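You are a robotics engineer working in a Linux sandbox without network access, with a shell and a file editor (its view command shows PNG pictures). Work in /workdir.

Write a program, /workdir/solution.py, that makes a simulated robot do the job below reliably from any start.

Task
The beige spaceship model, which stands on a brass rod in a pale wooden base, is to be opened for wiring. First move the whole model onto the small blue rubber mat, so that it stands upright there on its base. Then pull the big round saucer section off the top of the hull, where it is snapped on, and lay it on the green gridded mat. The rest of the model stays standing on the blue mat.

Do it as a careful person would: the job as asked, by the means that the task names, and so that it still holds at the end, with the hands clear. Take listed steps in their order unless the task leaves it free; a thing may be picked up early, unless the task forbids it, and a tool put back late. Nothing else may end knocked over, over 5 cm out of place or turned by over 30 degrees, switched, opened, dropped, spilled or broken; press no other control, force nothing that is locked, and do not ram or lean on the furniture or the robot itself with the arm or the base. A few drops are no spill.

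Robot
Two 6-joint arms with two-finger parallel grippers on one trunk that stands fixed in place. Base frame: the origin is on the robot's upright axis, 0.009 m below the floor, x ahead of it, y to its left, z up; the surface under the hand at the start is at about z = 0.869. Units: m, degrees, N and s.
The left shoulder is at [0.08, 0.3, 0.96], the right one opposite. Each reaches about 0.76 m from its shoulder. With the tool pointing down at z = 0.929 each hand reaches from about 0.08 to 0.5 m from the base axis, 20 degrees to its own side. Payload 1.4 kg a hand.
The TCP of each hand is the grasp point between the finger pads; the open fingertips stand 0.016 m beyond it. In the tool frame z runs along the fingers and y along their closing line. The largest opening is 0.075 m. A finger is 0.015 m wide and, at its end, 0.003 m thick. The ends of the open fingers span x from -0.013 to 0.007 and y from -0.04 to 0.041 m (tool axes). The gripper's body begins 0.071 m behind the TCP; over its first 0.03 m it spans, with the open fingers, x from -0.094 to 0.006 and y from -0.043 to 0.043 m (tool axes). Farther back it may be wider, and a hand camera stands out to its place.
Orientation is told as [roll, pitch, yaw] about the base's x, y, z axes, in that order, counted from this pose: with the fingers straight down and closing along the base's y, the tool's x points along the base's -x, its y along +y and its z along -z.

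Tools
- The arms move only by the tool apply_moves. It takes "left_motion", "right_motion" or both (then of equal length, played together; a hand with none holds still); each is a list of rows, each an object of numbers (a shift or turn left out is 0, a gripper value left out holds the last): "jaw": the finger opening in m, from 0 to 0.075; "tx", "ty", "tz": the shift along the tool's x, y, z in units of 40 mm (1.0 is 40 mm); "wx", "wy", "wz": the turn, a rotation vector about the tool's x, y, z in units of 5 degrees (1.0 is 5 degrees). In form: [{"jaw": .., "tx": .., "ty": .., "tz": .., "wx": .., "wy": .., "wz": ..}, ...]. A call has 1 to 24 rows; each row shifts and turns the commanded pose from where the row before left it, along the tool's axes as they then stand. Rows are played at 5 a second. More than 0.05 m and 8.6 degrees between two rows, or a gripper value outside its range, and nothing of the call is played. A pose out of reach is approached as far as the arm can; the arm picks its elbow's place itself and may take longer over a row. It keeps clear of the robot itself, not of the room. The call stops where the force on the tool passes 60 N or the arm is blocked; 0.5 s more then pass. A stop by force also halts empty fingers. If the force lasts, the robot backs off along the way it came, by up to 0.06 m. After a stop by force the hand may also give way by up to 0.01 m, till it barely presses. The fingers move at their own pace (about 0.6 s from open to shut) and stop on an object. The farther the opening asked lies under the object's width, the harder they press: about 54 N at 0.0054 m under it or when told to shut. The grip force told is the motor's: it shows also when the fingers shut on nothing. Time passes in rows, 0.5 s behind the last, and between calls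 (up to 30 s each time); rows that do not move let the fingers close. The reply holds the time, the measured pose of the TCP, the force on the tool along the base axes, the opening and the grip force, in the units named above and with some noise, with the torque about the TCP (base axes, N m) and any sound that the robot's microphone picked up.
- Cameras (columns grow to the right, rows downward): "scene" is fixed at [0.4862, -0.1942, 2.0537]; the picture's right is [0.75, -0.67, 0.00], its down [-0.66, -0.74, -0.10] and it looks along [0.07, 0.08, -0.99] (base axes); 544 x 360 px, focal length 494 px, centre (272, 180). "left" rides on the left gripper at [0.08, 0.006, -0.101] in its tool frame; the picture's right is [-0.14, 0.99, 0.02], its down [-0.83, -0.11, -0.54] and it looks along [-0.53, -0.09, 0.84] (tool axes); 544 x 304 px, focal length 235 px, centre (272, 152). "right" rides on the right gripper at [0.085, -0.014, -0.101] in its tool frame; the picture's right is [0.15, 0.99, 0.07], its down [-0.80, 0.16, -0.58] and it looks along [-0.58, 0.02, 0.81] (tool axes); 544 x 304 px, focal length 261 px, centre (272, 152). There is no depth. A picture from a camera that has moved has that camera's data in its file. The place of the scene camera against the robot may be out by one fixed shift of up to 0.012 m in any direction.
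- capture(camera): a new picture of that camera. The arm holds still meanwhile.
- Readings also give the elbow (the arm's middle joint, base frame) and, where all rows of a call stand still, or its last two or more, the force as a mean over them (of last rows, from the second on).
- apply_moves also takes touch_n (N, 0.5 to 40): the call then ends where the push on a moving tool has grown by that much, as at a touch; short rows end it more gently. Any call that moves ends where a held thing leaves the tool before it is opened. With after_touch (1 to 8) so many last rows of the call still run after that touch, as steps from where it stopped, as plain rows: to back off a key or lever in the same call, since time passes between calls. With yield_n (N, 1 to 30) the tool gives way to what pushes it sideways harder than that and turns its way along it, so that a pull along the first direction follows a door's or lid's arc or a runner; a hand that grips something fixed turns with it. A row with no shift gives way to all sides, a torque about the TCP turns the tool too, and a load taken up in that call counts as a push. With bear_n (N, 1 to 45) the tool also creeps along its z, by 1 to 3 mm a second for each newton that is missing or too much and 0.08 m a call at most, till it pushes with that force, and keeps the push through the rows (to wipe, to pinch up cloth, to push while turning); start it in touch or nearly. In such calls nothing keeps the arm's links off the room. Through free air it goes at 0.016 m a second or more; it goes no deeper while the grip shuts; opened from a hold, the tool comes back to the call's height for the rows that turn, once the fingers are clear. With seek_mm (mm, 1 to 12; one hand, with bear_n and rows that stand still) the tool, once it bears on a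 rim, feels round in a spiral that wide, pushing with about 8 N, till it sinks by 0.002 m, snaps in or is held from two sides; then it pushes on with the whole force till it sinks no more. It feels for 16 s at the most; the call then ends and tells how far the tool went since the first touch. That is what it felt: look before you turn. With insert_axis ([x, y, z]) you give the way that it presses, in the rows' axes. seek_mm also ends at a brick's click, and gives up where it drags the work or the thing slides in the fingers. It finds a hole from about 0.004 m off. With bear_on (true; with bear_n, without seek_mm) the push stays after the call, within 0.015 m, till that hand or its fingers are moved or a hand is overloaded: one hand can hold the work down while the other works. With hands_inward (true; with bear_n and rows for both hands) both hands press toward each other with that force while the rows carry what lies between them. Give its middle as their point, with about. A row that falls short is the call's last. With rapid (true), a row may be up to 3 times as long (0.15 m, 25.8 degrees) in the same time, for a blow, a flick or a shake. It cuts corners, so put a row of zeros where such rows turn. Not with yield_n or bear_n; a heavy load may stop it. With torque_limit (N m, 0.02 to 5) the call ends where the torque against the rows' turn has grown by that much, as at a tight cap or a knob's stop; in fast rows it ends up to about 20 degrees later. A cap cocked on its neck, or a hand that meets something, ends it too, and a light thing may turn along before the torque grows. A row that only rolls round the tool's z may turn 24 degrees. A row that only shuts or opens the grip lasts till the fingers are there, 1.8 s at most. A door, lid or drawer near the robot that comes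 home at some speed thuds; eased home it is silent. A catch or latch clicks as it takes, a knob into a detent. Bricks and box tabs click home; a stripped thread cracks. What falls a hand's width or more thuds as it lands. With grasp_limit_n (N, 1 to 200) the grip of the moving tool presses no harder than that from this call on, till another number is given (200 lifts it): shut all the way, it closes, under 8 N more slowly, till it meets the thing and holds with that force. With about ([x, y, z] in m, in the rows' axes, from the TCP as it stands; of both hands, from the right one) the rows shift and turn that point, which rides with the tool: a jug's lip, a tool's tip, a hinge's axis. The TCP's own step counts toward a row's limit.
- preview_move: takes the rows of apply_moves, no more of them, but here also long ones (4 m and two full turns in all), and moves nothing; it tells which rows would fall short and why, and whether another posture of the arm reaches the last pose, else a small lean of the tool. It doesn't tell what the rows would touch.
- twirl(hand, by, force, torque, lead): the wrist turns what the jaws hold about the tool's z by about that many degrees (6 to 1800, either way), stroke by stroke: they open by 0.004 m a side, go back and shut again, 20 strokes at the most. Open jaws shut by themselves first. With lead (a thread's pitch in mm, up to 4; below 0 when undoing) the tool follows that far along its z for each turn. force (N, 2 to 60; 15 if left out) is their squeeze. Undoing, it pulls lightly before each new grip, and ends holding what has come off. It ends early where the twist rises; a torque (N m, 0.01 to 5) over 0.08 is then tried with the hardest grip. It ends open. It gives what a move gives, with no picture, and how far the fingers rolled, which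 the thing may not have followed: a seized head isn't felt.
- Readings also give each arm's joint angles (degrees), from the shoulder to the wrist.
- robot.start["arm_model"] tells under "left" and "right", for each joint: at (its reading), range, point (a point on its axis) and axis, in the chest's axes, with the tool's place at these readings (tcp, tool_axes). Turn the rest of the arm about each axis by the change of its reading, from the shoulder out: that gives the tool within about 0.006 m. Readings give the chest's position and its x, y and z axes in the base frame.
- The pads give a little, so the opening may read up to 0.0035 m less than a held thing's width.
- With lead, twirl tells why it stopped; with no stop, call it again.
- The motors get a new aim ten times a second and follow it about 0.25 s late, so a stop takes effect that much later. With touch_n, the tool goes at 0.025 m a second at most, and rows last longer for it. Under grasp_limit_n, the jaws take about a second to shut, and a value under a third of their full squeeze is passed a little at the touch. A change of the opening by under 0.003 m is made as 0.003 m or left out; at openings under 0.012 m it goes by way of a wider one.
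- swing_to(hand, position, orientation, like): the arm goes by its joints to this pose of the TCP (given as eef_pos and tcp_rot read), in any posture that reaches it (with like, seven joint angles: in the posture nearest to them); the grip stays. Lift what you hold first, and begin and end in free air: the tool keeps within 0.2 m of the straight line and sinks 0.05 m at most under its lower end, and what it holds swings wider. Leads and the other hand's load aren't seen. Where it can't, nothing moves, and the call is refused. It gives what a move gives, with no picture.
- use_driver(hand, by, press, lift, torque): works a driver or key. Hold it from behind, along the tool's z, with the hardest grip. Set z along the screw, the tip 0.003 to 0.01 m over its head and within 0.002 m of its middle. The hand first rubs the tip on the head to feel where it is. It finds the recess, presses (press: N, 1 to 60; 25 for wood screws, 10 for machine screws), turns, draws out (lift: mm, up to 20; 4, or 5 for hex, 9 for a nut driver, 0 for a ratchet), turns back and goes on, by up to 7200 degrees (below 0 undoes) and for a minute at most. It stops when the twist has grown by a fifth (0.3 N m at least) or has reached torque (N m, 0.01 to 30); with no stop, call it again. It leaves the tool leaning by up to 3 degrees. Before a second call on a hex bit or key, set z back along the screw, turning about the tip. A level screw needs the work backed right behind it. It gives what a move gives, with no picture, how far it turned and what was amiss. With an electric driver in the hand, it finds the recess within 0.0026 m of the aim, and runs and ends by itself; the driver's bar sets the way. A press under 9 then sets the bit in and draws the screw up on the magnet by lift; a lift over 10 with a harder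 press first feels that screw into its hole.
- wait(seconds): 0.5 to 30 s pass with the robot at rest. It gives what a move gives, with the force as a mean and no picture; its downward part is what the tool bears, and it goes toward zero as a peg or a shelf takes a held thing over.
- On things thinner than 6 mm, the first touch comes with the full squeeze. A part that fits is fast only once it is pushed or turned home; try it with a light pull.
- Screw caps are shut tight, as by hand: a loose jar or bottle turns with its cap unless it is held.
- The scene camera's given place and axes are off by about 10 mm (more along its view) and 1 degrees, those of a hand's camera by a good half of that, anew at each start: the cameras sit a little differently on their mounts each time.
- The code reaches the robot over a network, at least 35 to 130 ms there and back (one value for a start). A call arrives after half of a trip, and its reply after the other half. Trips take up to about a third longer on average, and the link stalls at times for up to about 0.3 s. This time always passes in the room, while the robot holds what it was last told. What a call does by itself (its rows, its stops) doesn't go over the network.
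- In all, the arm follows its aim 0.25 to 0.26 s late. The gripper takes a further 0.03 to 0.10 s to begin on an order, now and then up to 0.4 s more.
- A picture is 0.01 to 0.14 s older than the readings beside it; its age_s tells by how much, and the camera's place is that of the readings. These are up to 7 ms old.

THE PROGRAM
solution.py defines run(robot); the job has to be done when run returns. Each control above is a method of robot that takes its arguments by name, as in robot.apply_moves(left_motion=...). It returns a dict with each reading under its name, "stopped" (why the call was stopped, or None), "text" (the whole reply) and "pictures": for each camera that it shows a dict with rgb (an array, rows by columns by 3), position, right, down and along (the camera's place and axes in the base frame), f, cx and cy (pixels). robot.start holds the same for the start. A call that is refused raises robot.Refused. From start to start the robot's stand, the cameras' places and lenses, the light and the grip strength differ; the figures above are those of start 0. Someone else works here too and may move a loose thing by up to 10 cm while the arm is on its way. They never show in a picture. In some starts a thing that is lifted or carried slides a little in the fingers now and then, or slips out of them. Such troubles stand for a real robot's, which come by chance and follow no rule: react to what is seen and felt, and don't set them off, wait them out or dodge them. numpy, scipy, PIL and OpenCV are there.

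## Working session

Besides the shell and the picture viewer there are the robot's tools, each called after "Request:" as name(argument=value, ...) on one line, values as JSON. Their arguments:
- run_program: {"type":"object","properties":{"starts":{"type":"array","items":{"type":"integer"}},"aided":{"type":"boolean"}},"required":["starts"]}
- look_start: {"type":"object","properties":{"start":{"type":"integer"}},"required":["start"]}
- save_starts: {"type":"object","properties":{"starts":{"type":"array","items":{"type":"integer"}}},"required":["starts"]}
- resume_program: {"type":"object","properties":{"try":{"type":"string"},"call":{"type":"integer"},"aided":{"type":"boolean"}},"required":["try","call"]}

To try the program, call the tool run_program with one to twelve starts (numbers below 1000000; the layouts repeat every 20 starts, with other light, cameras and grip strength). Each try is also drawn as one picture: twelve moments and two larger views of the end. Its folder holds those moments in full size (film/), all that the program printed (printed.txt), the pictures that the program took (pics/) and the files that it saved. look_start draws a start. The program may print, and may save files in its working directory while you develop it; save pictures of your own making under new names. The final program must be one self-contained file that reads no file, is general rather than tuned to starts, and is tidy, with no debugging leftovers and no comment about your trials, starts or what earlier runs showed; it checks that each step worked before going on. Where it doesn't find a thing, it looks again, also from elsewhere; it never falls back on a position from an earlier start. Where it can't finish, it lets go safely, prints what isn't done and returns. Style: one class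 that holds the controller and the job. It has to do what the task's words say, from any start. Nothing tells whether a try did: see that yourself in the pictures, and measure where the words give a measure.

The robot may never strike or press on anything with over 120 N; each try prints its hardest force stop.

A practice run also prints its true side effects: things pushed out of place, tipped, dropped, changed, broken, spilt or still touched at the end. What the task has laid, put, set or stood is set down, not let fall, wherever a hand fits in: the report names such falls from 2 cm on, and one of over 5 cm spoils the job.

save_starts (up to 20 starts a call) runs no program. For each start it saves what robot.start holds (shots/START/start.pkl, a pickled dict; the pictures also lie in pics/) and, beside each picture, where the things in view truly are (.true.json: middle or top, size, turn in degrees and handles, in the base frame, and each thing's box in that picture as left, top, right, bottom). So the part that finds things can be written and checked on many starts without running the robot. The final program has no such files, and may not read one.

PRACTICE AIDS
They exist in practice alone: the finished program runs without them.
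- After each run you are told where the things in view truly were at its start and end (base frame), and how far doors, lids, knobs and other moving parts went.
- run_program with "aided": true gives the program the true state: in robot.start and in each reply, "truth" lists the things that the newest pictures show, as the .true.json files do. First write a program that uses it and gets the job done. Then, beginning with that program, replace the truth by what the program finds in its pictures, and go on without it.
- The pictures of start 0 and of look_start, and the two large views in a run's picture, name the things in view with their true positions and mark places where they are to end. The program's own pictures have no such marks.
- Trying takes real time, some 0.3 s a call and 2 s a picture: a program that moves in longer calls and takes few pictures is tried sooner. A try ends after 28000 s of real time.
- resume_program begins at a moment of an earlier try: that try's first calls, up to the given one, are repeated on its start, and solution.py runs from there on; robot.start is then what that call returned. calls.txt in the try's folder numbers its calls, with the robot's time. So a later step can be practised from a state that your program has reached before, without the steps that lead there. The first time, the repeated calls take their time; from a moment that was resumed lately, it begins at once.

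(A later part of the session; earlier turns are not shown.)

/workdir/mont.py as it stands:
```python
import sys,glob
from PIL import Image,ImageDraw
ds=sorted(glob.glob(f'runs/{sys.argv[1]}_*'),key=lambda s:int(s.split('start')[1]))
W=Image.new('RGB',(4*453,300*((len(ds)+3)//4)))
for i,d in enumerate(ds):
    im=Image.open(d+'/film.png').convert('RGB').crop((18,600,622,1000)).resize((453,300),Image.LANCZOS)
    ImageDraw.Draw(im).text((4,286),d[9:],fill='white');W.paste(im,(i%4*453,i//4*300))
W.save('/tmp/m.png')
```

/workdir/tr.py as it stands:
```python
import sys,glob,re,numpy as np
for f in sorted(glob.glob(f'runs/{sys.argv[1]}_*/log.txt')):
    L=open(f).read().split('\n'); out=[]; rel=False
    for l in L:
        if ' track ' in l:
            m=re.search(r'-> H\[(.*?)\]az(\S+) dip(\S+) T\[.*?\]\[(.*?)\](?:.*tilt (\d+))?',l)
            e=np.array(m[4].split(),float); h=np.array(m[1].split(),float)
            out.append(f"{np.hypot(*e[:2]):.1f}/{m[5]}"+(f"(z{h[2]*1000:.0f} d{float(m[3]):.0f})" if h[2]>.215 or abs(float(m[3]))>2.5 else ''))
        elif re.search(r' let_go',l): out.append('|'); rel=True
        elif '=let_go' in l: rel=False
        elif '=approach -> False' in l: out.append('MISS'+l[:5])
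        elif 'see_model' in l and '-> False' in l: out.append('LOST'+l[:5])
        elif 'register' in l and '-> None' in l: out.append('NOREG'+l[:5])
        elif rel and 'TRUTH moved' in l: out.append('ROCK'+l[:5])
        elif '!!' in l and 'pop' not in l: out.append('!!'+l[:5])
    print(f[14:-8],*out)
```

```bash
cd /workdir && sed -n 680,1090p main.py
```

```text
        return read if exact is None else exact

    def tool(self, side):
        return forward(self.arms[side], self.joints(side))

    def aimed(self, side):
        return forward(self.arms[side], self.arms[side].aim)

    def play(self, rows, **limits):
        """Play the rows given for one arm or for both. False where they were cut short."""
        try:
            self.reading = self.robot.apply_moves(**{side + "_motion": rows[side] for side in rows}, **limits)
            upset = SIDES if self.reading["stopped"] else rows if "out of reach" in self.reading["text"] else ()
        except self.robot.Refused:
            upset = rows
        for side in upset:
            self.resume(side)
        return not upset

    def resume(self, side):
        """Take up control from where the arm has come to rest. A stop takes its load off."""
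        arm = self.arms[side]
        if self.reading["stopped"] or not self.gripping(side):
            arm.load = 0.0
        arm.aim, arm.bias = self.joints(side), np.zeros(6)
        arm.command = arm.aim + give(arm, arm.aim, arm.load)

    def follow(self, side, path, speed, load=None):
        """Lead the arm through postures while its load changes evenly. False where it was stopped.

        A load of zero takes all strain off the arm, its bias too.
        """
        arm = self.arms[side]
        bias, load = arm.bias * (load != 0), arm.load if load is None else load
        aims = paced(arm, [arm.aim, *path], speed, 1 + int(abs(load - arm.load) / 0.7))
        ramps = [np.linspace(*ends, len(aims) + 1)[1:] for ends in ((arm.bias, bias), (arm.load, load))]
        rows = [row for state in zip(aims, *ramps) for row in advance(arm, *state)] + [{"tx": 0.0}]
        return all(self.play({side: rows[first:first + 24]}) for first in range(0, len(rows), 24))

    def move(self, side, target, speed=0.02, load=None):
        """Move the tool in a straight line. False where it does not get all the way."""
        arm, start = self.arms[side], self.aimed(side)
        count = 1 + int(max(apart(start, target) / (0.01, 3)))
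        path = [arm.aim]
        for share in np.arange(1, count + 1) / count:
            q = inverse(arm, between(start, target, share), path[-1])
            if q is None:
                break
            path.append(q)
        return self.follow(side, path, speed, load) and len(path) > count

    def insist(self, side, target, speed, load=None):
        """Move what a hand holds, and take the move up again where it was cut short."""
        return any(self.gripping(side) and self.move(side, target, speed, load) for _ in range(3))

    def bear(self, side, load):
        return self.follow(side, [self.arms[side].aim], 0.02, load)

    def settle(self, side, within=0.002):
        """Trim the command till the tool is where it is wanted."""
        arm = self.arms[side]
        for _ in range(2):
            if np.all(apart(self.tool(side), self.aimed(side)) < (within, 1.2)):
                break
            arm.bias = arm.bias + 0.8 * np.clip(arm.aim - self.joints(side), -4, 4)
            if not self.follow(side, [arm.aim], 0.02):
                return False
        return True

    def set_jaw(self, side, opening, force=ROD_GRIP):
        return any(self.play({side: [{"jaw": opening}, {"tx": 0.0}]}, grasp_limit_n=force) for _ in range(2))

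    def gripping(self, side):
        return (side in self.held and self.reading[side + "_grasp_force"] > 5
                and 0.004 < self.reading[side + "_grip_width"] < 0.045)

    def obstacles(self):
        """What an arm has to keep off: the bench, the model, its wires and a saucer that lies about."""
        found = [np.array([[0, 0, 1, -self.bench]])]
        for shape, T in ((self.shape, self.model), (WIRE, self.model), (SAUCER, self.saucer)):
            if T is not None:
                found += obstacle(shape, T)
        return found

    def folded(self, side, azimuth, bends):
        """A posture by its turn to the arm's own side and the bends of shoulder, elbow and wrist."""
        outward = 1 if side == "left" else -1
        return np.array([self.arms[side].axes[0, 2] * outward * azimuth, *bends, 90, 0])

    def tucked(self, side):
        """Postures with the hand drawn in toward the shoulder, those turned outward first."""
        return [self.folded(side, azimuth, bends) for azimuth in (50, 70, 30, 90, 10, -10, -30, -50, -70)
                for bends in ((-45, 145, 10), (-45, 165, -20), (-40, 115, 35))]

    def route(self, side, goal):
        """The shortest of some joint paths to a posture that keeps clear of things, or None."""
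        arm, other = self.arms[side], self.arms[OTHER[side]]
        obstacles, others = self.obstacles(), balls(other, other.aim)

        def gap(q):
            return clearance(balls(arm, q), obstacles, others)

        def length(stops):
            return (np.abs(np.diff(stops, axis=0)) * (1, 1, 1, 0.6, 0.5, 0.3)).max(1).sum()

        vias = [np.r_[q[:5], roll] for q in self.tucked(side) for roll in (arm.aim[5], goal[5])]
        near_start, near_goal = (sorted(vias, key=lambda q: length([end, q]))[:10] for end in (arm.aim, goal))
        ways = [[arm.aim, *via, goal] for via in [(), *zip(vias), *product(near_start, near_goal)]]
        for margin in (0.035, 0.012):
            need = min(margin, gap(arm.aim) - 0.002, gap(goal) - 0.002)
            for stops in sorted(ways, key=lambda way: length(way) + 5 * len(way)):
                path = np.vstack([np.linspace(a, b, 2 + int(np.abs(b - a).max() / 3))[1:]
                                  for a, b in zip(stops, stops[1:])])
                if all(gap(q) >= need for q in path):
                    return path
        return None

    def astray(self, side):
        """Whether a free arm rests farther from its command than friction would leave it."""
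        arm = self.arms[side]
        return np.any(apart(forward(arm, arm.command), self.tool(side)) > (0.025, 2.5))

    def travel(self, side, goal):
        """Bring an empty hand to a posture through free air."""
        for _ in range(2):
            if self.astray(side):
                self.resume(side)
            path = None if goal is None else self.route(side, goal)
            if path is None:
                return False
            if not self.follow(side, path, self.pace, 0.0):
                self.pace = WARY
                return False
            if not self.astray(side):
                break
        return True

    def park(self, side, also_clear_of=()):
        """Draw an arm in, well away from the model and from other poses that it will take."""
        arm, obstacles = self.arms[side], self.obstacles()[1:]
        for T in also_clear_of:
            obstacles += obstacle(self.shape, T) + obstacle(WIRE, T)
        places = sorted(self.tucked(side), key=lambda q: -min(clearance(balls(arm, q), obstacles), 0.12))
        return np.abs(places[0] - arm.aim).max() < 1 or any(self.travel(side, q) for q in places[:4])

    def park_both(self):
        for side in reversed(SIDES):
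            if side not in self.held:
                self.park(side)

    # ------------------------------------------------------------ seeing

    def calibrate(self, side):
        """Find where a hand's camera truly sits, from its picture of the open fingers."""
        arm, best = self.arms[side], 0.0
        for _ in range(3):
            picture, tool = self.robot.capture(camera=side)["pictures"][side], self.read_tool(side)
            view = view_of(picture, camera_pose(picture))
            seen, share = fit(view, FINGERS, tool, view.eye, 0.005, 0.15)
            if share > best:
                best, arm.camera = share, np.linalg.inv(seen) @ camera_pose(picture)
            if best > SEEN_CLOSE:
                return
            self.follow(side, [arm.aim - (0, 0, 10, 10, 0, 0)], 0.04)
        raise RuntimeError(f"the {side} camera does not show the fingers")

    def look(self, camera):
        """A new view, which knows what the robot's own parts hide in it."""
        picture = self.robot.capture(camera=camera)["pictures"][camera]
        screens = [balls(self.arms[side], self.joints(side)) for side in SIDES if side != camera]
        if camera == "scene":
            return view_of(picture, self.scene_fix @ camera_pose(picture), screens)
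        tool = self.tool(camera)
        return without(view_of(picture, tool @ self.arms[camera].camera, screens),
                       [apply(tool, solid) for solid in hand_solids(self.reading[camera + "_grip_width"])])

    def views(self):
        """Ever more views of the bench: from the scene camera, then from the hands."""
        yield "scene", self.look("scene")
        self.park_both()
        yield "scene", self.look("scene")
        for azimuth, side in product((0, -30, 25), reversed(SIDES)):
            if self.travel(side, self.folded(side, azimuth, (-40, 110, 80))):
                yield side, self.look(side)

    def register(self, side):
        """Find the model with a hand's camera, and correct that arm and the scene camera by it.

        A Kalman filter shares the mismatch out. Gives the tool's pose in the model's frame, or None.
        """
        arm, first = self.arms[side], 3 + 9 * SIDES.index(side)
        tool, J = jacobian(arm, self.joints(side))
        H = np.zeros((6, len(self.doubt)))
        H[:, :3], H[:, first:first + 9] = -np.eye(6, 3), np.c_[J, np.eye(6, 3)]
        self.doubt[first + 6:first + 9, first + 6:first + 9] += 0.002 ** 2 * np.eye(3)
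        expected = H @ self.doubt @ H.T + np.diag([0.002, 0.002, 0.004, 0.016, 0.016, 0.016]) ** 2
        spread = np.sqrt(np.diag(expected))
        seen, share = fit(self.look(side), self.shape, self.model, tool[:3, 3],
                          spread[:3] + 0.002, np.degrees(spread[3:]))
        if share < SEEN_CLOSE:
            return None
        relative = np.linalg.inv(seen) @ tool
        gain = self.doubt @ H.T @ np.linalg.inv(expected)
        step = gain @ difference(tool, self.model @ relative)
        self.doubt -= gain @ H @ self.doubt
        zeros, shift = np.split(step[first:first + 9], [6])
        arm.at, arm.points, arm.tool = arm.at - np.degrees(zeros), arm.points + shift, pose(shift) @ arm.tool
        self.scene_fix, self.model = pose(step[:3]) @ self.scene_fix, pose(step[:3]) @ self.model
        self.bench += step[2]
        for colour, mat in self.mats.items():
            if mat is not None:
                self.mats[colour] = mat + np.r_[step[:2], 0, 0]
        return relative

    def find_model(self, view, tilt):
        """The standing model's pose in a view: near its last place, else anywhere on the bench; or None."""
        T, share = None, 0.0
        if self.model is not None:
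            T, share = fit(view, self.shape, self.model, self.model[:3, 3], (0.012, 0.012, 0.004), (tilt, tilt, 3))
        if share < SEEN + 0.1:
            T, share = max((T, share), search(view, self.shape, self.bench, max(tilt, 0.5)), key=lambda item: item[1])
        return T if share > SEEN else None

    def see_model(self, camera, view):
        """Take the model's pose from a view. Its first sight levels the scene camera, and the view with it.

        Later it may lean, with one edge of its base on a mat. A hand sees little more than the base,
        so that has to be of the right colour.
        """
        first = self.model is None
        T = self.find_model(view, 3 if camera != "scene" else 0.8 if first else 0.15)
        if T is None:
            return False
        if camera == "scene" and not first:
            tipped, share = fit(view, self.shape, T, apply(T, SEAT * UP), 0.003, (2, 2, 1))
            if share > support(view, self.shape, T)[1] + 0.04:
                T = tipped
        if support(without(view, placed(SAUCER, T @ pose(SEAT))), HULL, T)[1] < SEEN_CLOSE:
            return False
        if camera != "scene" and pale_parts(view, apply(T, BASE_CORE)[None], self.bench).sum() <= 0:
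            return False
        self.model = T if camera == "scene" and not first and lean(T) > PLUMB else upright(T)
        if first and camera == "scene":
            self.model[2, 3] = self.bench
            self.scene_fix = self.model @ np.linalg.inv(T)
            view.eye, view.axes = apply(self.scene_fix, view.eye), self.scene_fix[:3, :3] @ view.axes
        return True

    def see_mat(self, colour, view):
        view = open_bench(view, placed(self.shape, self.model) + placed(SAUCER, self.saucer))
        mat = find_mat(view, colour, self.bench + MAT_SIZES[colour][2], self.mats[colour])
        if mat is not None:
            self.mats[colour] = mat
        return mat is not None

    def see_saucer(self, view):
        """Find the saucer once it has been pulled: by itself, or left lying on the hull."""
        seat = self.model @ pose(SEAT)
        if fit(view, SAUCER, seat, seat[:3, 3], 0.005, (2, 2, 8))[1] > SEEN + 0.1:
            self.shape, self.saucer = WHOLE, None
            return True
        view, share = open_bench(view, placed(HULL, self.model)), 0.0
        if self.saucer is not None:
            T, share = fit(view, SAUCER, self.saucer, self.saucer[:3, 3], (0.015, 0.015, 0.004), (8, 8, 8))
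        if share < SEEN:
            T = find_disc(view, self.bench + LYING_HEIGHT)
        if T is not None:
            self.saucer = T
        return T is not None

    def see(self, what, camera, view):
        if what == "model":
            return self.see_model(camera, view)
        return self.see_saucer(view) if what == "saucer" else self.see_mat(what.split()[0], view)

    def survey(self, needed):
        """Look for the model, the mats and a loose saucer; for those needed, also from elsewhere."""
        wanted = [what for what in THINGS if what != "saucer" or self.shape is HULL]
        for camera, view in self.views():
            wanted = [what for what in wanted if not self.see(what, camera, view) and what in needed]
            if not wanted:
                return
            if "model" in wanted:
                self.pace = WARY
        raise RuntimeError("no camera shows the " + " or the ".join(wanted))

    def look_closely(self, side):
        """Show a hand the whole model from a safe distance: the first readings may be out by centimetres."""
        arm = self.arms[side]
        for aside in (0, 20, -20):
            rod = apply(self.model, rod_at(ROD_HEIGHT))
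            outward = rod - arm.points[0]
            distance = max(0.22, np.linalg.norm(outward) - 0.6)
            if (self.travel(side, inverse(arm, grasp_at(rod, heading(outward) + aside, -distance, 18)))
                    and not self.model_moved() and self.register(side) is not None):
                return
            self.survey(["model"])
        raise RuntimeError(f"the {side} camera does not show the model")

    def model_moved(self):
        """Whether the scene camera shows the model in a new place; an arm may also just hide it."""
        before = self.model @ pose(SEAT)
        return (self.see_model("scene", self.look("scene"))
                and np.any(apart(before, self.model @ pose(SEAT)) > (0.012, 4)))

    def standing(self, T):
        return at_height(upright(T), self.bench + MAT_SIZES["blue"][2] / 2)

    def track(self, side, hold):
        """Find the held model, which may have slid in the fingers. Gives the tool's pose in its frame."""
        view, tool = self.look("scene"), self.tool(side)
        guess = tool @ np.linalg.inv(hold)
        sunk = self.standing(pose(tool[:3, 3], self.aimed(side)[:3, :3]) @ np.linalg.inv(hold))
        seen, share = likeliest(view, self.shape, [
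            fit(view, self.shape, T, tool[:3, 3], (0.003, 0.003, 0.01), swing)[0]
            for T, swing in ((guess, (1.5, 1.5, 4)), (sunk, (3, 3, 7)))])
        slid = np.any(apart(guess, seen) > (0.012, 3))
        self.model = between(guess, seen, 0 if share < SEEN else 1 if slid else 0.5)
        self.see_mat("blue", view)
        return np.linalg.inv(self.model) @ tool

    def off_mat(self, colour, point):
        """How far a point is from a mat's middle, along the mat and across it."""
        return np.abs(apply(np.linalg.inv(mat_pose(self.mats[colour], 0)), point)[:2])

    def model_placed(self):
        within = 0.013 if self.shape is WHOLE else 0.021
        return (self.model is not None and self.mats["blue"] is not None and lean(self.model) < 5
                and np.linalg.norm(self.off_mat("blue", apply(self.model, MIDDLE))) < within)

    def saucer_placed(self):
        return (self.saucer is not None and lean(self.saucer) < 20
                and np.all(self.off_mat("green", self.saucer[:3, 3]) < (0.07, 0.045)))

    # ------------------------------------------------------------ planning

    def nearest_first(self, T):
        return sorted(SIDES, key=lambda side: np.linalg.norm(T[:3, 3] - self.arms[side].points[0]))

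    def posture(self, side, poses, obstacles, others=None):
        """The posture for the first of some tool poses, if all are easy and clear of things; else None."""
        arm, q = self.arms[side], None
        for tool in [*poses, poses[0]]:
            q = inverse(arm, tool, q)
            if not easy(arm, q) or clearance(balls(arm, q), obstacles) < 0.006:
                return None
            if clearance(balls(arm, q), [], others) < 0.025:
                return None
        return q

    def plan_lay(self, side, place, model, others=None, middle=(0, 0, RIM_GRIP)):
        """The tool's pose that lays the saucer at a place on the bench, or None.

        middle is the saucer's, in the tool frame. It is aimed a little beyond the place,
        since the saucer follows the finger that is drawn from under it.
        """
        place = np.r_[place[:2], self.bench]
        outward = heading(place - self.arms[side].points[1])
        for offset in sorted(range(-90, 91, 5), key=abs):
            down = grasp_at(place, outward + offset, 0.008, 22, RIM_ROLL[side]) @ pose(np.negative(middle))
            down = at_height(down, self.bench + 0.057)
            poses = [down, backed(down, RIM_CLEAR - middle[2] + 0.02), raised(down, 0.1)]
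            if self.posture(side, poses, obstacle(HULL, model), others) is not None:
                return down
        return None

    def plan_pull(self, model, bend=0):
        """The hand that pulls, with its elbow bent that much at least, and the grasps; or None."""
        hull, whole = obstacle(HULL, model), obstacle(WHOLE, model)[1:]
        pulls = []
        for side in ("right", "left"):
            down = self.plan_lay(side, self.mats["green"], model)
            for azimuth in () if down is None else (80, 90, 70, 100, 110, 125):
                rim = grasp_at(SEAT, azimuth, -RIM_GRIP, roll=RIM_ROLL[side])
                q = self.posture(side, way_in(model @ rim) + way_up(model @ rim), hull)
                if q is not None and q[2] > bend:
                    pulls.append((side, rim, down, balls(self.arms[side], q)))
        for angle, (side, rim, down, others) in product(ROD_ANGLES, pulls):
            rod = grasp_at(rod_at(ROD_HEIGHT), angle, 0.012)
            if self.posture(OTHER[side], way_in(model @ rod), whole, others) is not None:
                return side, rim, rod, down
        return None

    def goal(self, azimuth):
        """The model's pose on the blue mat."""
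        top = np.r_[self.mats["blue"][:2], self.bench + MAT_SIZES["blue"][2]]
        return pose(top) @ turn("z", azimuth) @ pose(-MIDDLE)

    def plan_carry(self):
        """The hand, its grasp on the rod and the model's heading on the mat.

        The base is turned toward the mat's length as far as leaves the saucer within easy reach.
        """
        now = heading(self.model[:, 0])

        def cost(change):
            return max(abs(wrap(now + change + BASE_TURN - self.mats["blue"][2], 180)), 30) + 0.3 * abs(change)

        def holding(side, rod, model):
            return self.posture(side, way_in(model @ rod), obstacle(self.shape, model)[1:])

        rated = []
        for angle, beyond, side in product(ROD_ANGLES, (0.014, 0.006), SIDES):
            rod = grasp_at(rod_at(ROD_HEIGHT), angle, beyond)
            q = holding(side, rod, self.model)
            if q is not None:
                rated.append((abs(angle - ROD_ANGLES[0]) + 3 * max(0, 42 - q[2]) - 1800 * beyond, side, rod))
        grasps = [(side, rod) for _, side, rod in sorted(rated, key=lambda item: item[0])]
        changes = sorted(range(-90, 91, 10), key=cost)
        for bend, change in [*product([50], changes[:4]), *product([40, 0], changes)]:
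            goal = self.goal(now + change)
```

```bash
cd /workdir && cat dbg.py && cat main.py dbg.py > solution.py && python3 -c "import solution" && ls runs | tail -5
```

```text
# ================= development logging =================
np.set_printoptions(precision=3, suppress=True, linewidth=220)
_S = SimpleNamespace(depth=0, me=None, truth=None, n=0, pic=0)
def _f(v):
    if isinstance(v, np.ndarray) and v.shape == (4, 4):
        e = Rotation.from_matrix(v[:3, :3]).as_euler("xyz", degrees=True)
        if abs(v[2, 2]) > 0.8: return f"T{v[:3,3]}{e.round(1)}"
        return f"H{v[:3,3]}az{heading(v[:,2]):.0f} dip{-np.degrees(np.arcsin(v[2,2])):.1f}"
    if isinstance(v, SimpleNamespace): return "ns"
    if isinstance(v, (tuple, list)): return "(" + ",".join(map(_f, v[:6])) + ")"
    if isinstance(v, (float, np.floating)): return f"{v:.3f}"
    if isinstance(v, np.ndarray) and v.ndim > 1: return f"arr{v.shape}"
    if isinstance(v, np.ndarray) and v.shape == (6,): return str(v.round())
    return str(v)
def _p(*a):
    with open("log.txt", "a") as f: print(f"[{_S.n:3d}]" + " " * _S.depth, *a, file=f)
def _wrap(name, quiet=False):
    orig = getattr(ModelOpener, name)
    def w(self, *a, **k):
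        _S.me = self
        if not quiet: _p(name, *map(_f, a))
        _S.depth += 1
        try: r = orig(self, *a, **k)
        finally: _S.depth -= 1
        extra = ""
        if name in ("see_model", "register", "track"): extra = f"{_f(self.model)} bench {self.bench:.4f} {_err(self.model)}"
        if name == "register": A = self.arms[a[0]]; extra += f" dq{(A.nominal.at - A.at).round(1)} sh{((A.points - A.nominal.points)[0] * 1000).round()}"
        if name == "see_mat": extra = _f(self.mats[a[0]])
        if name == "see_saucer": extra = _f(self.saucer)
        if name in ("tug", "move", "bear", "settle", "set_jaw", "travel"):
            s = a[0]; d = difference(self.aimed(s), self.tool(s))
            extra = f"err{(d[:3]*1000).round()}{np.degrees(d[3:]).round(1)} F{np.array(self.reading[s+'_ft_force'])} w{self.reading[s+'_grip_width']} g{self.reading[s+'_grasp_force']}"
        _p(name if quiet else "=" + name, *(map(_f, a) if quiet else ()), "->", _f(r), extra)
        return r
    setattr(ModelOpener, name, w)
def _err(T):
    o = (_S.truth or {}).get("spaceship model")
    if o is None or T is None: return ""
    return f"vs true {((apply(T, (-.055, -.006, .1725)) - o['centre']) * 1000).round()} yaw {o.get('yaw')} tilt {o.get('tilt')} foot {o.get('foot_top_z')}"
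for _n in "park calibrate survey look_closely approach take let_go lift carry move_model pull lay open_model leave_saucer leave_rod shed_wire set_down fetch_saucer".split():
    if hasattr(ModelOpener, _n): _wrap(_n)
for _n in "tug move bear settle set_jaw travel see_model see_mat see_saucer register plan_carry track resume".split(): _wrap(_n, True)
_fit0, _search0 = fit, search
def _draw(view, shape, T):
    im = cv2.resize((view.rgb[..., ::-1] * 255).astype(np.uint8), None, fx=2, fy=2, interpolation=cv2.INTER_CUBIC)
    e = outline(view, shape, T, 3)
    if len(e.points):
        for p, b in zip(e.pixels, match(view, e, 1)[1]):
            cv2.circle(im, tuple(((p + 0.5) * 2).astype(int).tolist()), 1, (0, 255, 0) if b > 0.5 else (0, 0, 255), -1)
    _S.pic += 1
    cv2.imwrite(f"fit_{_S.n:03d}_{_S.pic:02d}.jpg", im)
def fit(view, shape, guess, *a):
    T, s = _fit0(view, shape, guess, *a)
    if not getattr(_S, "mute", False):
        d = difference(pose(a[0]), T @ np.linalg.inv(guess) @ pose(a[0]))
        _p("fit", _f(T), f"share {s:.2f} moved{(d[:3]*1000).round()}{np.degrees(d[3:]).round(1)}", _err(T) if (shape is WHOLE or shape is HULL) and len(view.rgb) == 360 else "")
        _draw(view, shape, T)
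    return T, s
def search(view, shape, *a):
    _S.mute = True
    T, s = _search0(view, shape, *a)
    _S.mute = False
    _p("search", _f(T), f"share {s:.2f}")
    if T is not None: _draw(view, shape, T)
    return T, s
class _Robot:
    def __init__(self, robot): self.r = robot; self.start = robot.start; self.Refused = robot.Refused
    def __getattr__(self, name):
        def call(**k):
            r = getattr(self.r, name)(**k); _S.n += 1
            t = r.get("truth")
            with open("raw.txt", "a") as f: print(f"#### {_S.n} {name}", {a: ([{x: round(y, 3) for x, y in row.items()} for row in b] if isinstance(b, list) and isinstance(b[0], dict) else b) for a, b in k.items()}, "\n" + r["text"][:1500], file=f)
            if t:
                t = t["things"] if isinstance(t, dict) and "things" in t else t
                for o in t:
                    old = (_S.truth or {}).get(o["name"])
                    if old and "centre" in o and "centre" in old and np.linalg.norm(np.subtract(o["centre"], old["centre"])) > 0.008 and not any(w in o["name"] for w in ("tape", "wire", "deflector")):
                        _p("TRUTH moved", o["name"], old["centre"], o["centre"], "yaw", o.get("yaw"), "tilt", o.get("tilt"), o.get("foot_top_z"))
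                _S.truth = {**(_S.truth or {}), **{o["name"]: o for o in t}}
            notes = [l for l in r["text"].split("\n") if any(w in l for w in ("heard", "reach", "left the", "slip"))]
            if r.get("stopped") or notes: _p("!!", r.get("stopped"), notes)
            return r
        return call
def run(robot):
    m = ModelOpener(_Robot(robot)); m.run()
    print("time", m.reading["time"])
import warnings; warnings.simplefilter("ignore")
047_start70202
048_start55507
049_start55507
050_start55507
051_start55507
```

Request:
run_program(starts=[80001,80104,80206,80309,80411,80513,80615,80718], aided=true)

```text
start 80001: the program ran to its end; ended at 210 s after 135 calls; force stops 0; side effects: none; picture: runs/052_start80001/film.png
truly, at the start (base frame, m): spaceship model middle [0.73, 0.219, 1.032], turned -84.0 degrees; soldering mat top [0.497, 0.322, 0.862], turned -78.0 degrees; silicone soldering mat middle [0.497, 0.322, 0.862], turned -84.0 degrees; green work mat middle [0.466, -0.054, 0.861], turned -84.0 degrees; barrel plug middle [0.725, -0.4, 0.865], turned -149.0 degrees; blue led board middle [0.663, -0.518, 0.865], turned -62.0 degrees; black lead middle [0.719, -0.171, 0.863]; red lead middle [0.73, -0.174, 0.864]; long crocodile clip middle [0.758, -0.257, 0.862], turned -142.0 degrees; red clip lead middle [0.814, -0.165, 0.863]; wiring note middle [0.732, -0.017, 0.86], its own corners [[0.624, 0.036, 0.86], [0.64, -0.093, 0.86], [0.839, -0.069, 0.86], [0.823, 0.06, 0.86]], 100% lying open
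truly, at the end (base frame, m): spaceship model middle [0.472, 0.35, 1.037], turned -54.0 degrees; strip of masking tape middle [0.411, 0.446, 1.207], turned -54.0 degrees; blue led board middle [0.663, -0.518, 0.865], turned -62.0 degrees
truly, parts that move: heat dial turns from 0 (shut) to 270 (open) degrees: 0 at the start, 0 to 0 on the way, 0 at the end; fine current knob turns from 0 (shut) to 300 (open) degrees: 0 at the start, 0 to 0 on the way, 0 at the end; current knob turns from 0 (shut) to 300 (open) degrees: 150 at the start, 150 to 150 on the way, 150 at the end; fine voltage knob turns from 0 (shut) to 300 (open) degrees: 0 at the start, 0 to 0 on the way, 0 at the end; voltage knob turns from 0 (shut) to 300 (open) degrees: 0 at the start, 0 to 0 on the way, 0 at the end; earth terminal turns from 0 (shut) to 360 (open) degrees: 0 at the start, 0 to 0 on the way, 0 at the end; power button slides from 0 (shut) to 4 (open) mm: -0 at the start, -0 to -0 on the way, -0 at the end; clamp lever turns from 0 (shut) to 42 (open) degrees: -0 at the start, -0 to -0 on the way, -0 at the end
Done.
time 210.2

start 80104: the program ran to its end; ended at 202 s after 133 calls; force stops 0; side effects: none; picture: runs/052_start80104/film.png
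truly, at the start (base frame, m): spaceship model middle [0.754, 0.206, 1.028], turned -85.0 degrees; soldering mat top [0.522, 0.311, 0.858], turned -79.0 degrees; silicone soldering mat middle [0.522, 0.311, 0.858], turned -85.0 degrees; green work mat middle [0.488, -0.064, 0.857], turned -85.0 degrees; red lead middle [0.743, -0.194, 0.859]; black lead middle [0.739, -0.18, 0.859]; blue led board middle [0.643, -0.575, 0.86], turned -130.0 degrees; long crocodile clip middle [0.776, -0.246, 0.858], turned -118.0 degrees; red clip lead middle [0.815, -0.142, 0.857]; wiring note middle [0.753, -0.03, 0.856], its own corners [[0.646, 0.023, 0.856], [0.661, -0.106, 0.856], [0.86, -0.083, 0.856], [0.845, 0.046, 0.856]], 100% lying open
truly, at the end (base frame, m): spaceship model middle [0.5, 0.338, 1.033], turned -56.0 degrees; strip of masking tape middle [0.442, 0.435, 1.203], turned -56.0 degrees; fine enamelled wire middle [0.487, 0.311, 1.037]
truly, parts that move: voltage knob turns from 0 (shut) to 300 (open) degrees: 0 at the start, 0 to 0 on the way, 0 at the end; fine current knob turns from 0 (shut) to 300 (open) degrees: 0 at the start, 0 to 0 on the way, 0 at the end; current knob turns from 0 (shut) to 300 (open) degrees: 150 at the start, 150 to 150 on the way, 150 at the end; fine voltage knob turns from 0 (shut) to 300 (open) degrees: 0 at the start, 0 to 0 on the way, 0 at the end; earth terminal turns from 0 (shut) to 360 (open) degrees: 0 at the start, 0 to 0 on the way, 0 at the end; power button slides from 0 (shut) to 4 (open) mm: -0 at the start, -0 to -0 on the way, -0 at the end; clamp lever turns from 0 (shut) to 42 (open) degrees: -0 at the start, -0 to -0 on the way, -0 at the end
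Done.
time 202.2

start 80206: the program ran to its end; ended at 185 s after 120 calls; force stops 0; side effects: none; picture: runs/052_start80206/film.png
truly, at the start (base frame, m): spaceship model middle [0.716, 0.096, 1.033], turned -91.0 degrees; soldering mat top [0.497, 0.226, 0.863], turned -85.0 degrees; silicone soldering mat middle [0.497, 0.226, 0.862], turned -91.0 degrees; green work mat middle [0.422, -0.143, 0.861], turned -91.0 degrees; black lead middle [0.66, -0.29, 0.863]; red lead middle [0.662, -0.3, 0.863]; barrel plug middle [0.639, -0.517, 0.866], turned -156.0 degrees; wiring note middle [0.69, -0.138, 0.86], its own corners [[0.589, -0.073, 0.86], [0.59, -0.203, 0.86], [0.79, -0.202, 0.86], [0.789, -0.072, 0.86]], 100% lying open; red clip lead middle [0.749, -0.243, 0.861]; blue led board middle [0.575, -0.653, 0.865], turned -47.0 degrees; soft dusting brush middle [0.556, 0.679, 0.864], turned -91.0 degrees; soldering iron cord middle [0.818, -0.302, 0.898]; soldering iron middle [0.842, -0.297, 1.008], turned -91.0 degrees; red paint brush middle [0.689, 0.644, 0.864], turned -94.0 degrees
truly, at the end (base frame, m): spaceship model middle [0.469, 0.251, 1.037], turned -50.0 degrees; fine yellow wire middle [0.42, 0.321, 1.116]; strip of masking tape middle [0.403, 0.343, 1.208], turned -50.0 degrees; blue led board middle [0.575, -0.653, 0.865], turned -47.0 degrees; barrel plug middle [0.639, -0.517, 0.866], turned -156.0 degrees; red led board middle [0.565, -0.755, 0.865], turned -91.0 degrees; saucer section middle [0.443, -0.152, 0.885], turned -35.0 degrees; green work mat middle [0.422, -0.143, 0.861], turned -91.0 degrees; soft dusting brush middle [0.556, 0.679, 0.864], turned -91.0 degrees
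truly, parts that move: fine current knob turns from 0 (shut) to 300 (open) degrees: 0 at the start, 0 to 0 on the way, 0 at the end; current knob turns from 0 (shut) to 300 (open) degrees: 150 at the start, 150 to 150 on the way, 150 at the end; fine voltage knob turns from 0 (shut) to 300 (open) degrees: 0 at the start, 0 to 0 on the way, 0 at the end; voltage knob turns from 0 (shut) to 300 (open) degrees: 0 at the start, 0 to 0 on the way, 0 at the end; clamp lever turns from 0 (shut) to 42 (open) degrees: -0 at the start, -0 to -0 on the way, -0 at the end
Done.
time 185.2

start 80309: the program ran to its end; ended at 217 s after 136 calls; force stops 0; side effects: none; picture: runs/052_start80309/film.png
truly, at the start (base frame, m): spaceship model middle [0.707, 0.184, 1.024], turned -89.0 degrees; soldering mat top [0.484, 0.306, 0.855], turned -83.0 degrees; silicone soldering mat middle [0.484, 0.306, 0.854], turned -89.0 degrees; green work mat middle [0.421, -0.066, 0.853], turned -89.0 degrees; black lead middle [0.661, -0.213, 0.856]; barrel plug middle [0.65, -0.432, 0.857], turned -154.0 degrees; red lead middle [0.67, -0.212, 0.855]; long crocodile clip middle [0.678, -0.203, 0.854], turned -69.0 degrees; long clip jaw middle [0.682, -0.214, 0.858], turned to -0.0 degrees (shut 0.0, open 22.0); red clip lead middle [0.728, -0.14, 0.853]; wiring note middle [0.689, -0.051, 0.852], its own corners [[0.586, 0.01, 0.852], [0.591, -0.12, 0.852], [0.791, -0.112, 0.852], [0.786, 0.018, 0.852]], 100% lying open; soldering iron cord middle [0.819, -0.209, 0.89]; strip of masking tape middle [0.712, 0.297, 1.195], turned -89.0 degrees
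truly, at the end (base frame, m): spaceship model middle [0.457, 0.33, 1.029], turned -49.0 degrees; fine enamelled wire middle [0.447, 0.301, 1.034]; deflector dish middle [0.561, 0.223, 1.178], turned -49.0 degrees; fine yellow wire middle [0.406, 0.397, 1.108]; saucer section middle [0.427, -0.078, 0.877], turned -31.0 degrees; strip of masking tape middle [0.388, 0.419, 1.2], turned -49.0 degrees; green work mat middle [0.421, -0.066, 0.853], turned -89.0 degrees; silicone soldering mat middle [0.484, 0.306, 0.854], turned -89.0 degrees
truly, parts that move: long clip jaw turns from 0 (shut) to 22 (open) degrees: -0 at the start, -0 to -0 on the way, -0 at the end; heat dial turns from 0 (shut) to 270 (open) degrees: 0 at the start, 0 to 0 on the way, 0 at the end; fine current knob turns from 0 (shut) to 300 (open) degrees: 0 at the start, 0 to 0 on the way, 0 at the end; current knob turns from 0 (shut) to 300 (open) degrees: 150 at the start, 150 to 150 on the way, 150 at the end; fine voltage knob turns from 0 (shut) to 300 (open) degrees: 0 at the start, 0 to 0 on the way, 0 at the end; voltage knob turns from 0 (shut) to 300 (open) degrees: 0 at the start, 0 to 0 on the way, 0 at the end; red rocker switch turns from -12 (shut) to 12 (open) degrees: -12 at the start, -12 to -12 on the way, -12 at the end; power button slides from 0 (shut) to 4 (open) mm: -0 at the start, -0 to -0 on the way, -0 at the end
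Done.
time 216.5

start 80411: the program ran to its end; ended at 206 s after 135 calls; force stops 0; side effects: none; picture: runs/052_start80411/film.png
truly, at the start (base frame, m): spaceship model middle [0.752, -0.1, 1.025], turned -96.0 degrees; soldering mat top [0.546, 0.049, 0.855], turned -90.0 degrees; green work mat middle [0.437, -0.311, 0.854], turned -96.0 degrees; silicone soldering mat middle [0.546, 0.049, 0.854], turned -96.0 degrees; soft dusting brush middle [0.659, 0.45, 0.856], turned -61.0 degrees; wiring note middle [0.704, -0.331, 0.852], its own corners [[0.61, -0.257, 0.852], [0.598, -0.387, 0.852], [0.797, -0.405, 0.852], [0.809, -0.275, 0.852]], 100% lying open; black lead middle [0.665, -0.474, 0.855]; red lead middle [0.667, -0.488, 0.855]; red paint brush middle [0.738, 0.447, 0.856], turned -44.0 degrees; long crocodile clip middle [0.71, -0.514, 0.855], turned -53.0 degrees; red clip lead middle [0.745, -0.447, 0.853]
truly, at the end (base frame, m): spaceship model middle [0.523, 0.077, 1.029], turned -57.0 degrees; saucer section middle [0.431, -0.321, 0.878], turned -60.0 degrees; green work mat middle [0.437, -0.311, 0.854], turned -96.0 degrees; strip of masking tape middle [0.467, 0.176, 1.2], turned -57.0 degrees; fine yellow wire middle [0.482, 0.152, 1.108]; barrel plug middle [0.616, -0.704, 0.858], turned -162.0 degrees
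truly, parts that move: fine current knob turns from 0 (shut) to 300 (open) degrees: 0 at the start, 0 to 0 on the way, 0 at the end; current knob turns from 0 (shut) to 300 (open) degrees: 150 at the start, 150 to 150 on the way, 150 at the end; fine voltage knob turns from 0 (shut) to 300 (open) degrees: 0 at the start, 0 to 0 on the way, 0 at the end; voltage knob turns from 0 (shut) to 300 (open) degrees: 0 at the start, 0 to 0 on the way, 0 at the end; clamp lever turns from 0 (shut) to 42 (open) degrees: -0 at the start, -0 to -0 on the way, -0 at the end
Done.
time 205.6

start 80513: the program ran to its end; ended at 195 s after 123 calls; force stops 0; side effects: none; picture: runs/052_start80513/film.png
truly, at the start (base frame, m): spaceship model middle [0.705, 0.13, 1.025], turned -92.0 degrees; soldering mat top [0.488, 0.263, 0.856], turned -86.0 degrees; silicone soldering mat middle [0.488, 0.263, 0.855], turned -92.0 degrees; green work mat middle [0.408, -0.105, 0.854], turned -92.0 degrees; red lead middle [0.65, -0.262, 0.856]; black lead middle [0.648, -0.249, 0.856]; long clip jaw middle [0.658, -0.289, 0.86], turned to -0.0 degrees (shut 0.0, open 22.0); long crocodile clip middle [0.659, -0.276, 0.855], turned -96.0 degrees; barrel plug middle [0.618, -0.482, 0.858], turned -157.0 degrees; red clip lead middle [0.72, -0.207, 0.854]; wiring note middle [0.675, -0.103, 0.853], its own corners [[0.576, -0.038, 0.853], [0.575, -0.168, 0.853], [0.775, -0.169, 0.853], [0.776, -0.039, 0.853]], 100% lying open; blue led board middle [0.506, -0.648, 0.857], turned -59.0 degrees; soldering iron cord middle [0.791, -0.278, 0.892]; soldering iron middle [0.825, -0.265, 1.001], turned -92.0 degrees; red led board middle [0.541, -0.719, 0.857],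 turned -92.0 degrees; red paint brush middle [0.666, 0.66, 0.857], turned -80.0 degrees
truly, at the end (base frame, m): spaceship model middle [0.461, 0.29, 1.03], turned -51.0 degrees; fine yellow wire middle [0.413, 0.36, 1.109]; strip of masking tape middle [0.396, 0.383, 1.201], turned -51.0 degrees; blue led board middle [0.506, -0.648, 0.857], turned -59.0 degrees; red led board middle [0.541, -0.719, 0.857], turned -92.0 degrees; barrel plug middle [0.618, -0.482, 0.858], turned -157.0 degrees; fine enamelled wire middle [0.451, 0.262, 1.035]
truly, parts that move: long clip jaw turns from 0 (shut) to 22 (open) degrees: -0 at the start, -0 to -0 on the way, -0 at the end; power button slides from 0 (shut) to 4 (open) mm: -0 at the start, -0 to -0 on the way, -0 at the end; clamp lever turns from 0 (shut) to 42 (open) degrees: -0 at the start, -0 to -0 on the way, -0 at the end
Done.
time 194.5

start 80615: the program ran to its end; ended at 222 s after 141 calls; force stops 0; side effects: none; picture: runs/052_start80615/film.png
truly, at the start (base frame, m): spaceship model middle [0.735, -0.141, 1.03], turned -87.0 degrees; soldering mat top [0.507, -0.028, 0.86], turned -81.0 degrees; green work mat middle [0.459, -0.401, 0.859], turned -87.0 degrees; soft dusting brush middle [0.572, 0.395, 0.861], turned -64.0 degrees; red paint brush middle [0.598, 0.421, 0.861], turned -63.0 degrees; silicone soldering mat middle [0.507, -0.028, 0.859], turned -87.0 degrees; wiring note middle [0.726, -0.376, 0.857], its own corners [[0.621, -0.319, 0.857], [0.631, -0.449, 0.857], [0.831, -0.434, 0.857], [0.821, -0.304, 0.857]], 100% lying open; sanding block middle [0.601, 0.589, 0.872], turned -87.0 degrees; black lead middle [0.707, -0.53, 0.861]; red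 lead middle [0.71, -0.541, 0.861]; wooden stirring stick middle [0.791, 0.306, 0.858], turned -72.0 degrees; ribbed paint test plate middle [0.761, 0.478, 0.86], turned -84.0 degrees; hull cover middle [0.711, 0.585, 0.862], turned -87.0 degrees
truly, at the end (base frame, m): spaceship model middle [0.478, -0.003, 1.034], turned -46.0 degrees; saucer section middle [0.458, -0.406, 0.883], turned -75.0 degrees; green work mat middle [0.459, -0.401, 0.859], turned -87.0 degrees; sanding block middle [0.601, 0.589, 0.872], turned -87.0 degrees; soft dusting brush middle [0.572, 0.395, 0.861], turned -64.0 degrees; red paint brush middle [0.598, 0.421, 0.861], turned -63.0 degrees
truly, parts that move: fine current knob turns from 0 (shut) to 300 (open) degrees: 0 at the start, 0 to 0 on the way, 0 at the end; current knob turns from 0 (shut) to 300 (open) degrees: 150 at the start, 150 to 150 on the way, 150 at the end; fine voltage knob turns from 0 (shut) to 300 (open) degrees: 0 at the start, 0 to 0 on the way, 0 at the end; power button slides from 0 (shut) to 4 (open) mm: -0 at the start, -0 to -0 on the way, -0 at the end; voltage knob turns from 0 (shut) to 300 (open) degrees: 0 at the start, 0 to 0 on the way, 0 at the end; clamp lever turns from 0 (shut) to 42 (open) degrees: -0 at the start, -0 to -0 on the way, -0 at the end
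Done.
time 222.2

start 80718: the program ran to its end; ended at 204 s after 132 calls; force stops 0; side effects: none; picture: runs/052_start80718/film.png
truly, at the start (base frame, m): spaceship model middle [0.756, -0.095, 1.027], turned -95.0 degrees; soldering mat top [0.547, 0.05, 0.857], turned -89.0 degrees; green work mat middle [0.447, -0.313, 0.856], turned -95.0 degrees; silicone soldering mat middle [0.547, 0.05, 0.856], turned -95.0 degrees; soft dusting brush middle [0.651, 0.478, 0.858], turned -150.0 degrees; wiring note middle [0.714, -0.327, 0.854], its own corners [[0.619, -0.255, 0.854], [0.61, -0.385, 0.854], [0.81, -0.398, 0.854], [0.818, -0.268, 0.854]], 100% lying open; black lead middle [0.671, -0.482, 0.858]; red lead middle [0.675, -0.487, 0.858]; red clip lead middle [0.739, -0.415, 0.856]; red paint brush middle [0.771, 0.482, 0.858], turned -103.0 degrees
truly, at the end (base frame, m): spaceship model middle [0.525, 0.077, 1.031], turned -55.0 degrees; saucer section middle [0.443, -0.323, 0.88], turned -62.0 degrees; green work mat middle [0.447, -0.313, 0.856], turned -95.0 degrees; soft dusting brush middle [0.651, 0.478, 0.858], turned -150.0 degrees; strip of masking tape middle [0.467, 0.174, 1.202], turned -55.0 degrees; black lead middle [0.671, -0.482, 0.858]; long clip jaw middle [0.674, -0.503, 0.861], turned to -0.0 degrees (shut 0.0, open 22.0); barrel plug middle [0.636, -0.702, 0.86], turned -160.0 degrees; red lead middle [0.675, -0.487, 0.858]; blue led board middle [0.527, -0.839, 0.859], turned -119.0 degrees; long crocodile clip middle [0.674, -0.49, 0.857], turned -91.0 degrees
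truly, parts that move: long clip jaw turns from 0 (shut) to 22 (open) degrees: -0 at the start, -0 to -0 on the way, -0 at the end; fine current knob turns from 0 (shut) to 300 (open) degrees: 0 at the start, 0 to 0 on the way, 0 at the end; current knob turns from 0 (shut) to 300 (open) degrees: 150 at the start, 150 to 150 on the way, 150 at the end; fine voltage knob turns from 0 (shut) to 300 (open) degrees: 0 at the start, 0 to 0 on the way, 0 at the end; voltage knob turns from 0 (shut) to 300 (open) degrees: 0 at the start, 0 to 0 on the way, 0 at the end; clamp lever turns from 0 (shut) to 42 (open) degrees: -0 at the start, -0 to -0 on the way, -0 at the end
Done.
time 203.7
```

```bash
cd /workdir && python3 tr.py 052; grep -c shed_wire runs/052_*/log.txt; grep -h "=leave_rod" runs/052_*/log.txt | awk '{print $NF}' | sort | uniq -c; grep -A12 "] *leave_rod" runs/052_start80001/log.txt | cut -c1-230 | head -60; python3 mont.py 052
```

```text
80001 1.7/2 0.4/0 0.3/0 0.0/0 0.1/0 0.1/0 0.6/1 0.9/0 | |
80104 2.1/2 0.2/0 0.3/0 0.1/0 0.2/0 0.2/0 2.5/2(z209 d-3) 0.2/1(z210 d-4) 0.4/1(z210 d-5) 0.6/0(z209 d-5) | |
80206 2.3/3 0.5/1 0.3/0 0.4/0 0.1/0 0.7/1 0.8/1 0.8/1 | |
80309 1.3/2 0.7/1 0.5/0 0.6/0 0.6/0 0.5/0 0.7/1 0.1/0 1.1/1(z212 d-3) | |
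80411 0.7/1 0.6/1 0.5/1 0.3/0 0.4/0 0.6/0 0.3/0 1.3/0 | |
80513 2.0/2 0.4/1 0.1/0 0.3/0 0.9/1 0.4/1 0.8/1 0.5/0 | |
80615 1.6/2 0.4/1 0.1/0 0.1/0 0.1/0 0.2/0 0.2/0 0.9/0 | |
80718 1.3/1 0.5/1 0.6/1 0.4/0 0.4/1 0.6/1 0.5/1 0.8/0 | |
runs/052_start80001/log.txt:0
runs/052_start80104/log.txt:0
runs/052_start80206/log.txt:0
runs/052_start80309/log.txt:0
runs/052_start80411/log.txt:0
runs/052_start80513/log.txt:0
runs/052_start80615/log.txt:0
runs/052_start80718/log.txt:0
     16 True
[ 63]   leave_rod left H[0.522 0.313 1.063]az7 dip-0.0
[ 64]    move left H[0.447 0.304 1.063]az7 dip-0.0 0.015 -> True err[ 2. -2.  4.][-0.4 -0.6 -0.3] F[2.2 1.  0.7] w0.0338 g0.1
[ 65]     fit T[0.509 0.314 0.861][ -0.1   0.1 -52.6] share 0.84 moved[-0.  0. -1.][-0.   0.1  0. ] vs true [-1.  3. -4.] yaw -53.0 tilt 0 foot [0.864, 1.21]
[ 65]     fit T[0.508 0.314 0.86 ][ -0.3   0.2 -52.5] share 0.85 moved[ 0.  0. -1.][0.  0.2 0.1] vs true [-1.  3. -4.] yaw -53.0 tilt 0 foot [0.864, 1.21]
[ 65]    see_model scene ns -> True T[0.509 0.314 0.861][  0.    0.  -52.6] bench 0.8595 vs true [-1.  3. -4.] yaw -53.0 tilt 0 foot [0.864, 1.21]
[ 66]    move left H[0.373 0.294 1.063]az7 dip-0.0 0.015 -> True err[ 0. -1.  5.][-0.3 -0.7 -0.3] F[1.1 1.2 1. ] w0.0338 g0.0
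[ 67]     fit T[0.509 0.314 0.86 ][ -0.1   0.1 -52.6] share 0.85 moved[-0.  0. -0.][-0.   0.2  0. ] vs true [-1.  3. -4.] yaw -53.0 tilt 0 foot [0.864, 1.21]
[ 67]     fit T[0.508 0.314 0.86 ][ -0.3   0.2 -52.5] share 0.86 moved[ 0.  0. -1.][0.  0.2 0.1] vs true [-1.  3. -5.] yaw -53.0 tilt 0 foot [0.864, 1.21]
[ 67]    see_model scene ns -> True T[0.509 0.314 0.86 ][  0.    0.  -52.6] bench 0.8595 vs true [-1.  3. -4.] yaw -53.0 tilt 0 foot [0.864, 1.21]
[ 67]   =leave_rod -> True 
[ 68]   set_jaw left 0.075 -> True err[-0. -1.  3.][-0.2 -0.3 -0.4] F[-0.5  0.8  1.5] w0.075 g0.1
[ 68]  =let_go -> None 
[ 68] =move_model -> None 
--
[127]   leave_rod left H[0.52  0.311 1.066]az7 dip-0.0
[128]    move left H[0.446 0.301 1.066]az7 dip-0.0 0.015 -> True err[ 1. -1.  4.][-0.1 -0.2 -0.3] F[3.9 0.  1.7] w0.0338 g0.0
[129]     fit T[0.509 0.311 0.865][ -0.1  -0.  -52.7] share 0.80 moved[-0. -0.  1.][-0.1  0.   0. ] vs true [-1.  1.  0.] yaw -54.0 tilt 0 foot [0.864, 1.21]
[129]     fit T[0.509 0.31  0.865][ -0.2  -0.1 -52.7] share 0.80 moved[ 0.  0. -0.][-0.2  0.  -0. ] vs true [-1.  1.  0.] yaw -54.0 tilt 0 foot [0.864, 1.21]
[129]    see_model scene ns -> True T[0.509 0.311 0.865][  0.    0.  -52.7] bench 0.8611 vs true [-1.  1.  0.] yaw -54.0 tilt 0 foot [0.864, 1.21]
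[130]    move left H[0.371 0.292 1.066]az7 dip-0.0 0.015 -> True err[ 0. -0.  6.][-0.2 -0.3 -0.3] F[3.2 1.7 2.1] w0.0338 g0.0
[131]     fit T[0.509 0.311 0.865][ -0.   -0.  -52.7] share 0.82 moved[-0.  0.  0.][-0.1  0.  -0. ] vs true [-1.  1.  1.] yaw -54.0 tilt 0 foot [0.864, 1.21]
[131]     fit T[0.509 0.31  0.865][ -0.2  -0.1 -52.7] share 0.82 moved[ 0.  0. -0.][-0.1  0.1  0. ] vs true [-1.  1.  0.] yaw -54.0 tilt 0 foot [0.864, 1.21]
[131]    see_model scene ns -> True T[0.509 0.311 0.865][  0.    0.  -52.7] bench 0.8611 vs true [-1.  1.  1.] yaw -54.0 tilt 0 foot [0.864, 1.21]
[131]   =leave_rod -> True 
[132]   set_jaw left 0.075 -> True err[-1. -0.  1.][-0.1  0.1  0.1] F[-0.3  2.  -1.1] w0.0747 g0.1
[132]  =let_go -> None 
[132]  park right
```

View /tmp/m.png

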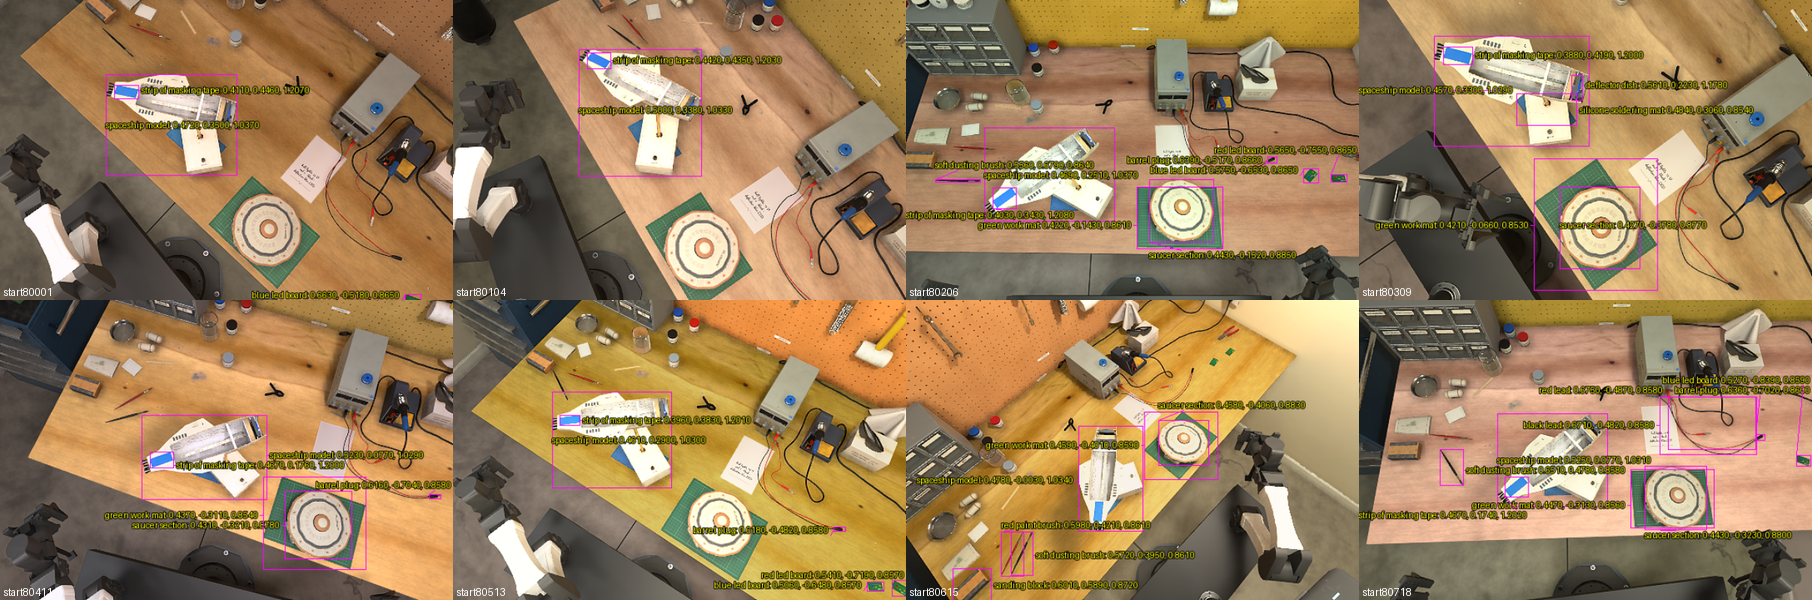

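```bash
cd /workdir && cp main.py main_v7.py && cp main.py solution.py && python3 -c "import solution" && (python3 -m pyflakes solution.py 2>/dev/null; grep -nE "open\(|imwrite|truth|pickle|TODO|debug|start [0-9]|run [0-9]" solution.py; awk 'length>120' solution.py | wc -l); ls runs | sed 's/.*_start//' | sort -n | uniq | tr '\n' ' '
```

```text
0
0 1 2 3 5 6 7 8 9 10 11 12 13 14 15 16 17 18 19 20 21 22 23 25 26 27 28 29 30 31 32 33 34 35 36 37 38 39 40 41 42 43 44 45 46 47 48 49 50 51 52 53 54 55 56 57 58 59 60 61 62 63 65 66 67 68 69 70 71 73 74 75 104 108 116 124 132 137 145 155 156 162 215 235 237 327 336 1000 2101 3202 4303 5404 6505 7606 8707 9808 10909 11010 12111 13212 14313 15414 16515 17616 18717 19818 20919 21001 22006 30000 31102 32203 33304 34405 35507 36608 37709 38811 39915 41017 42119 50000 51102 52203 53304 54405 55507 56608 57709 58811 59915 61016 62119 70007 70107 70202 80001 80104 80206 80309 80411 80513 80615 80718 
```

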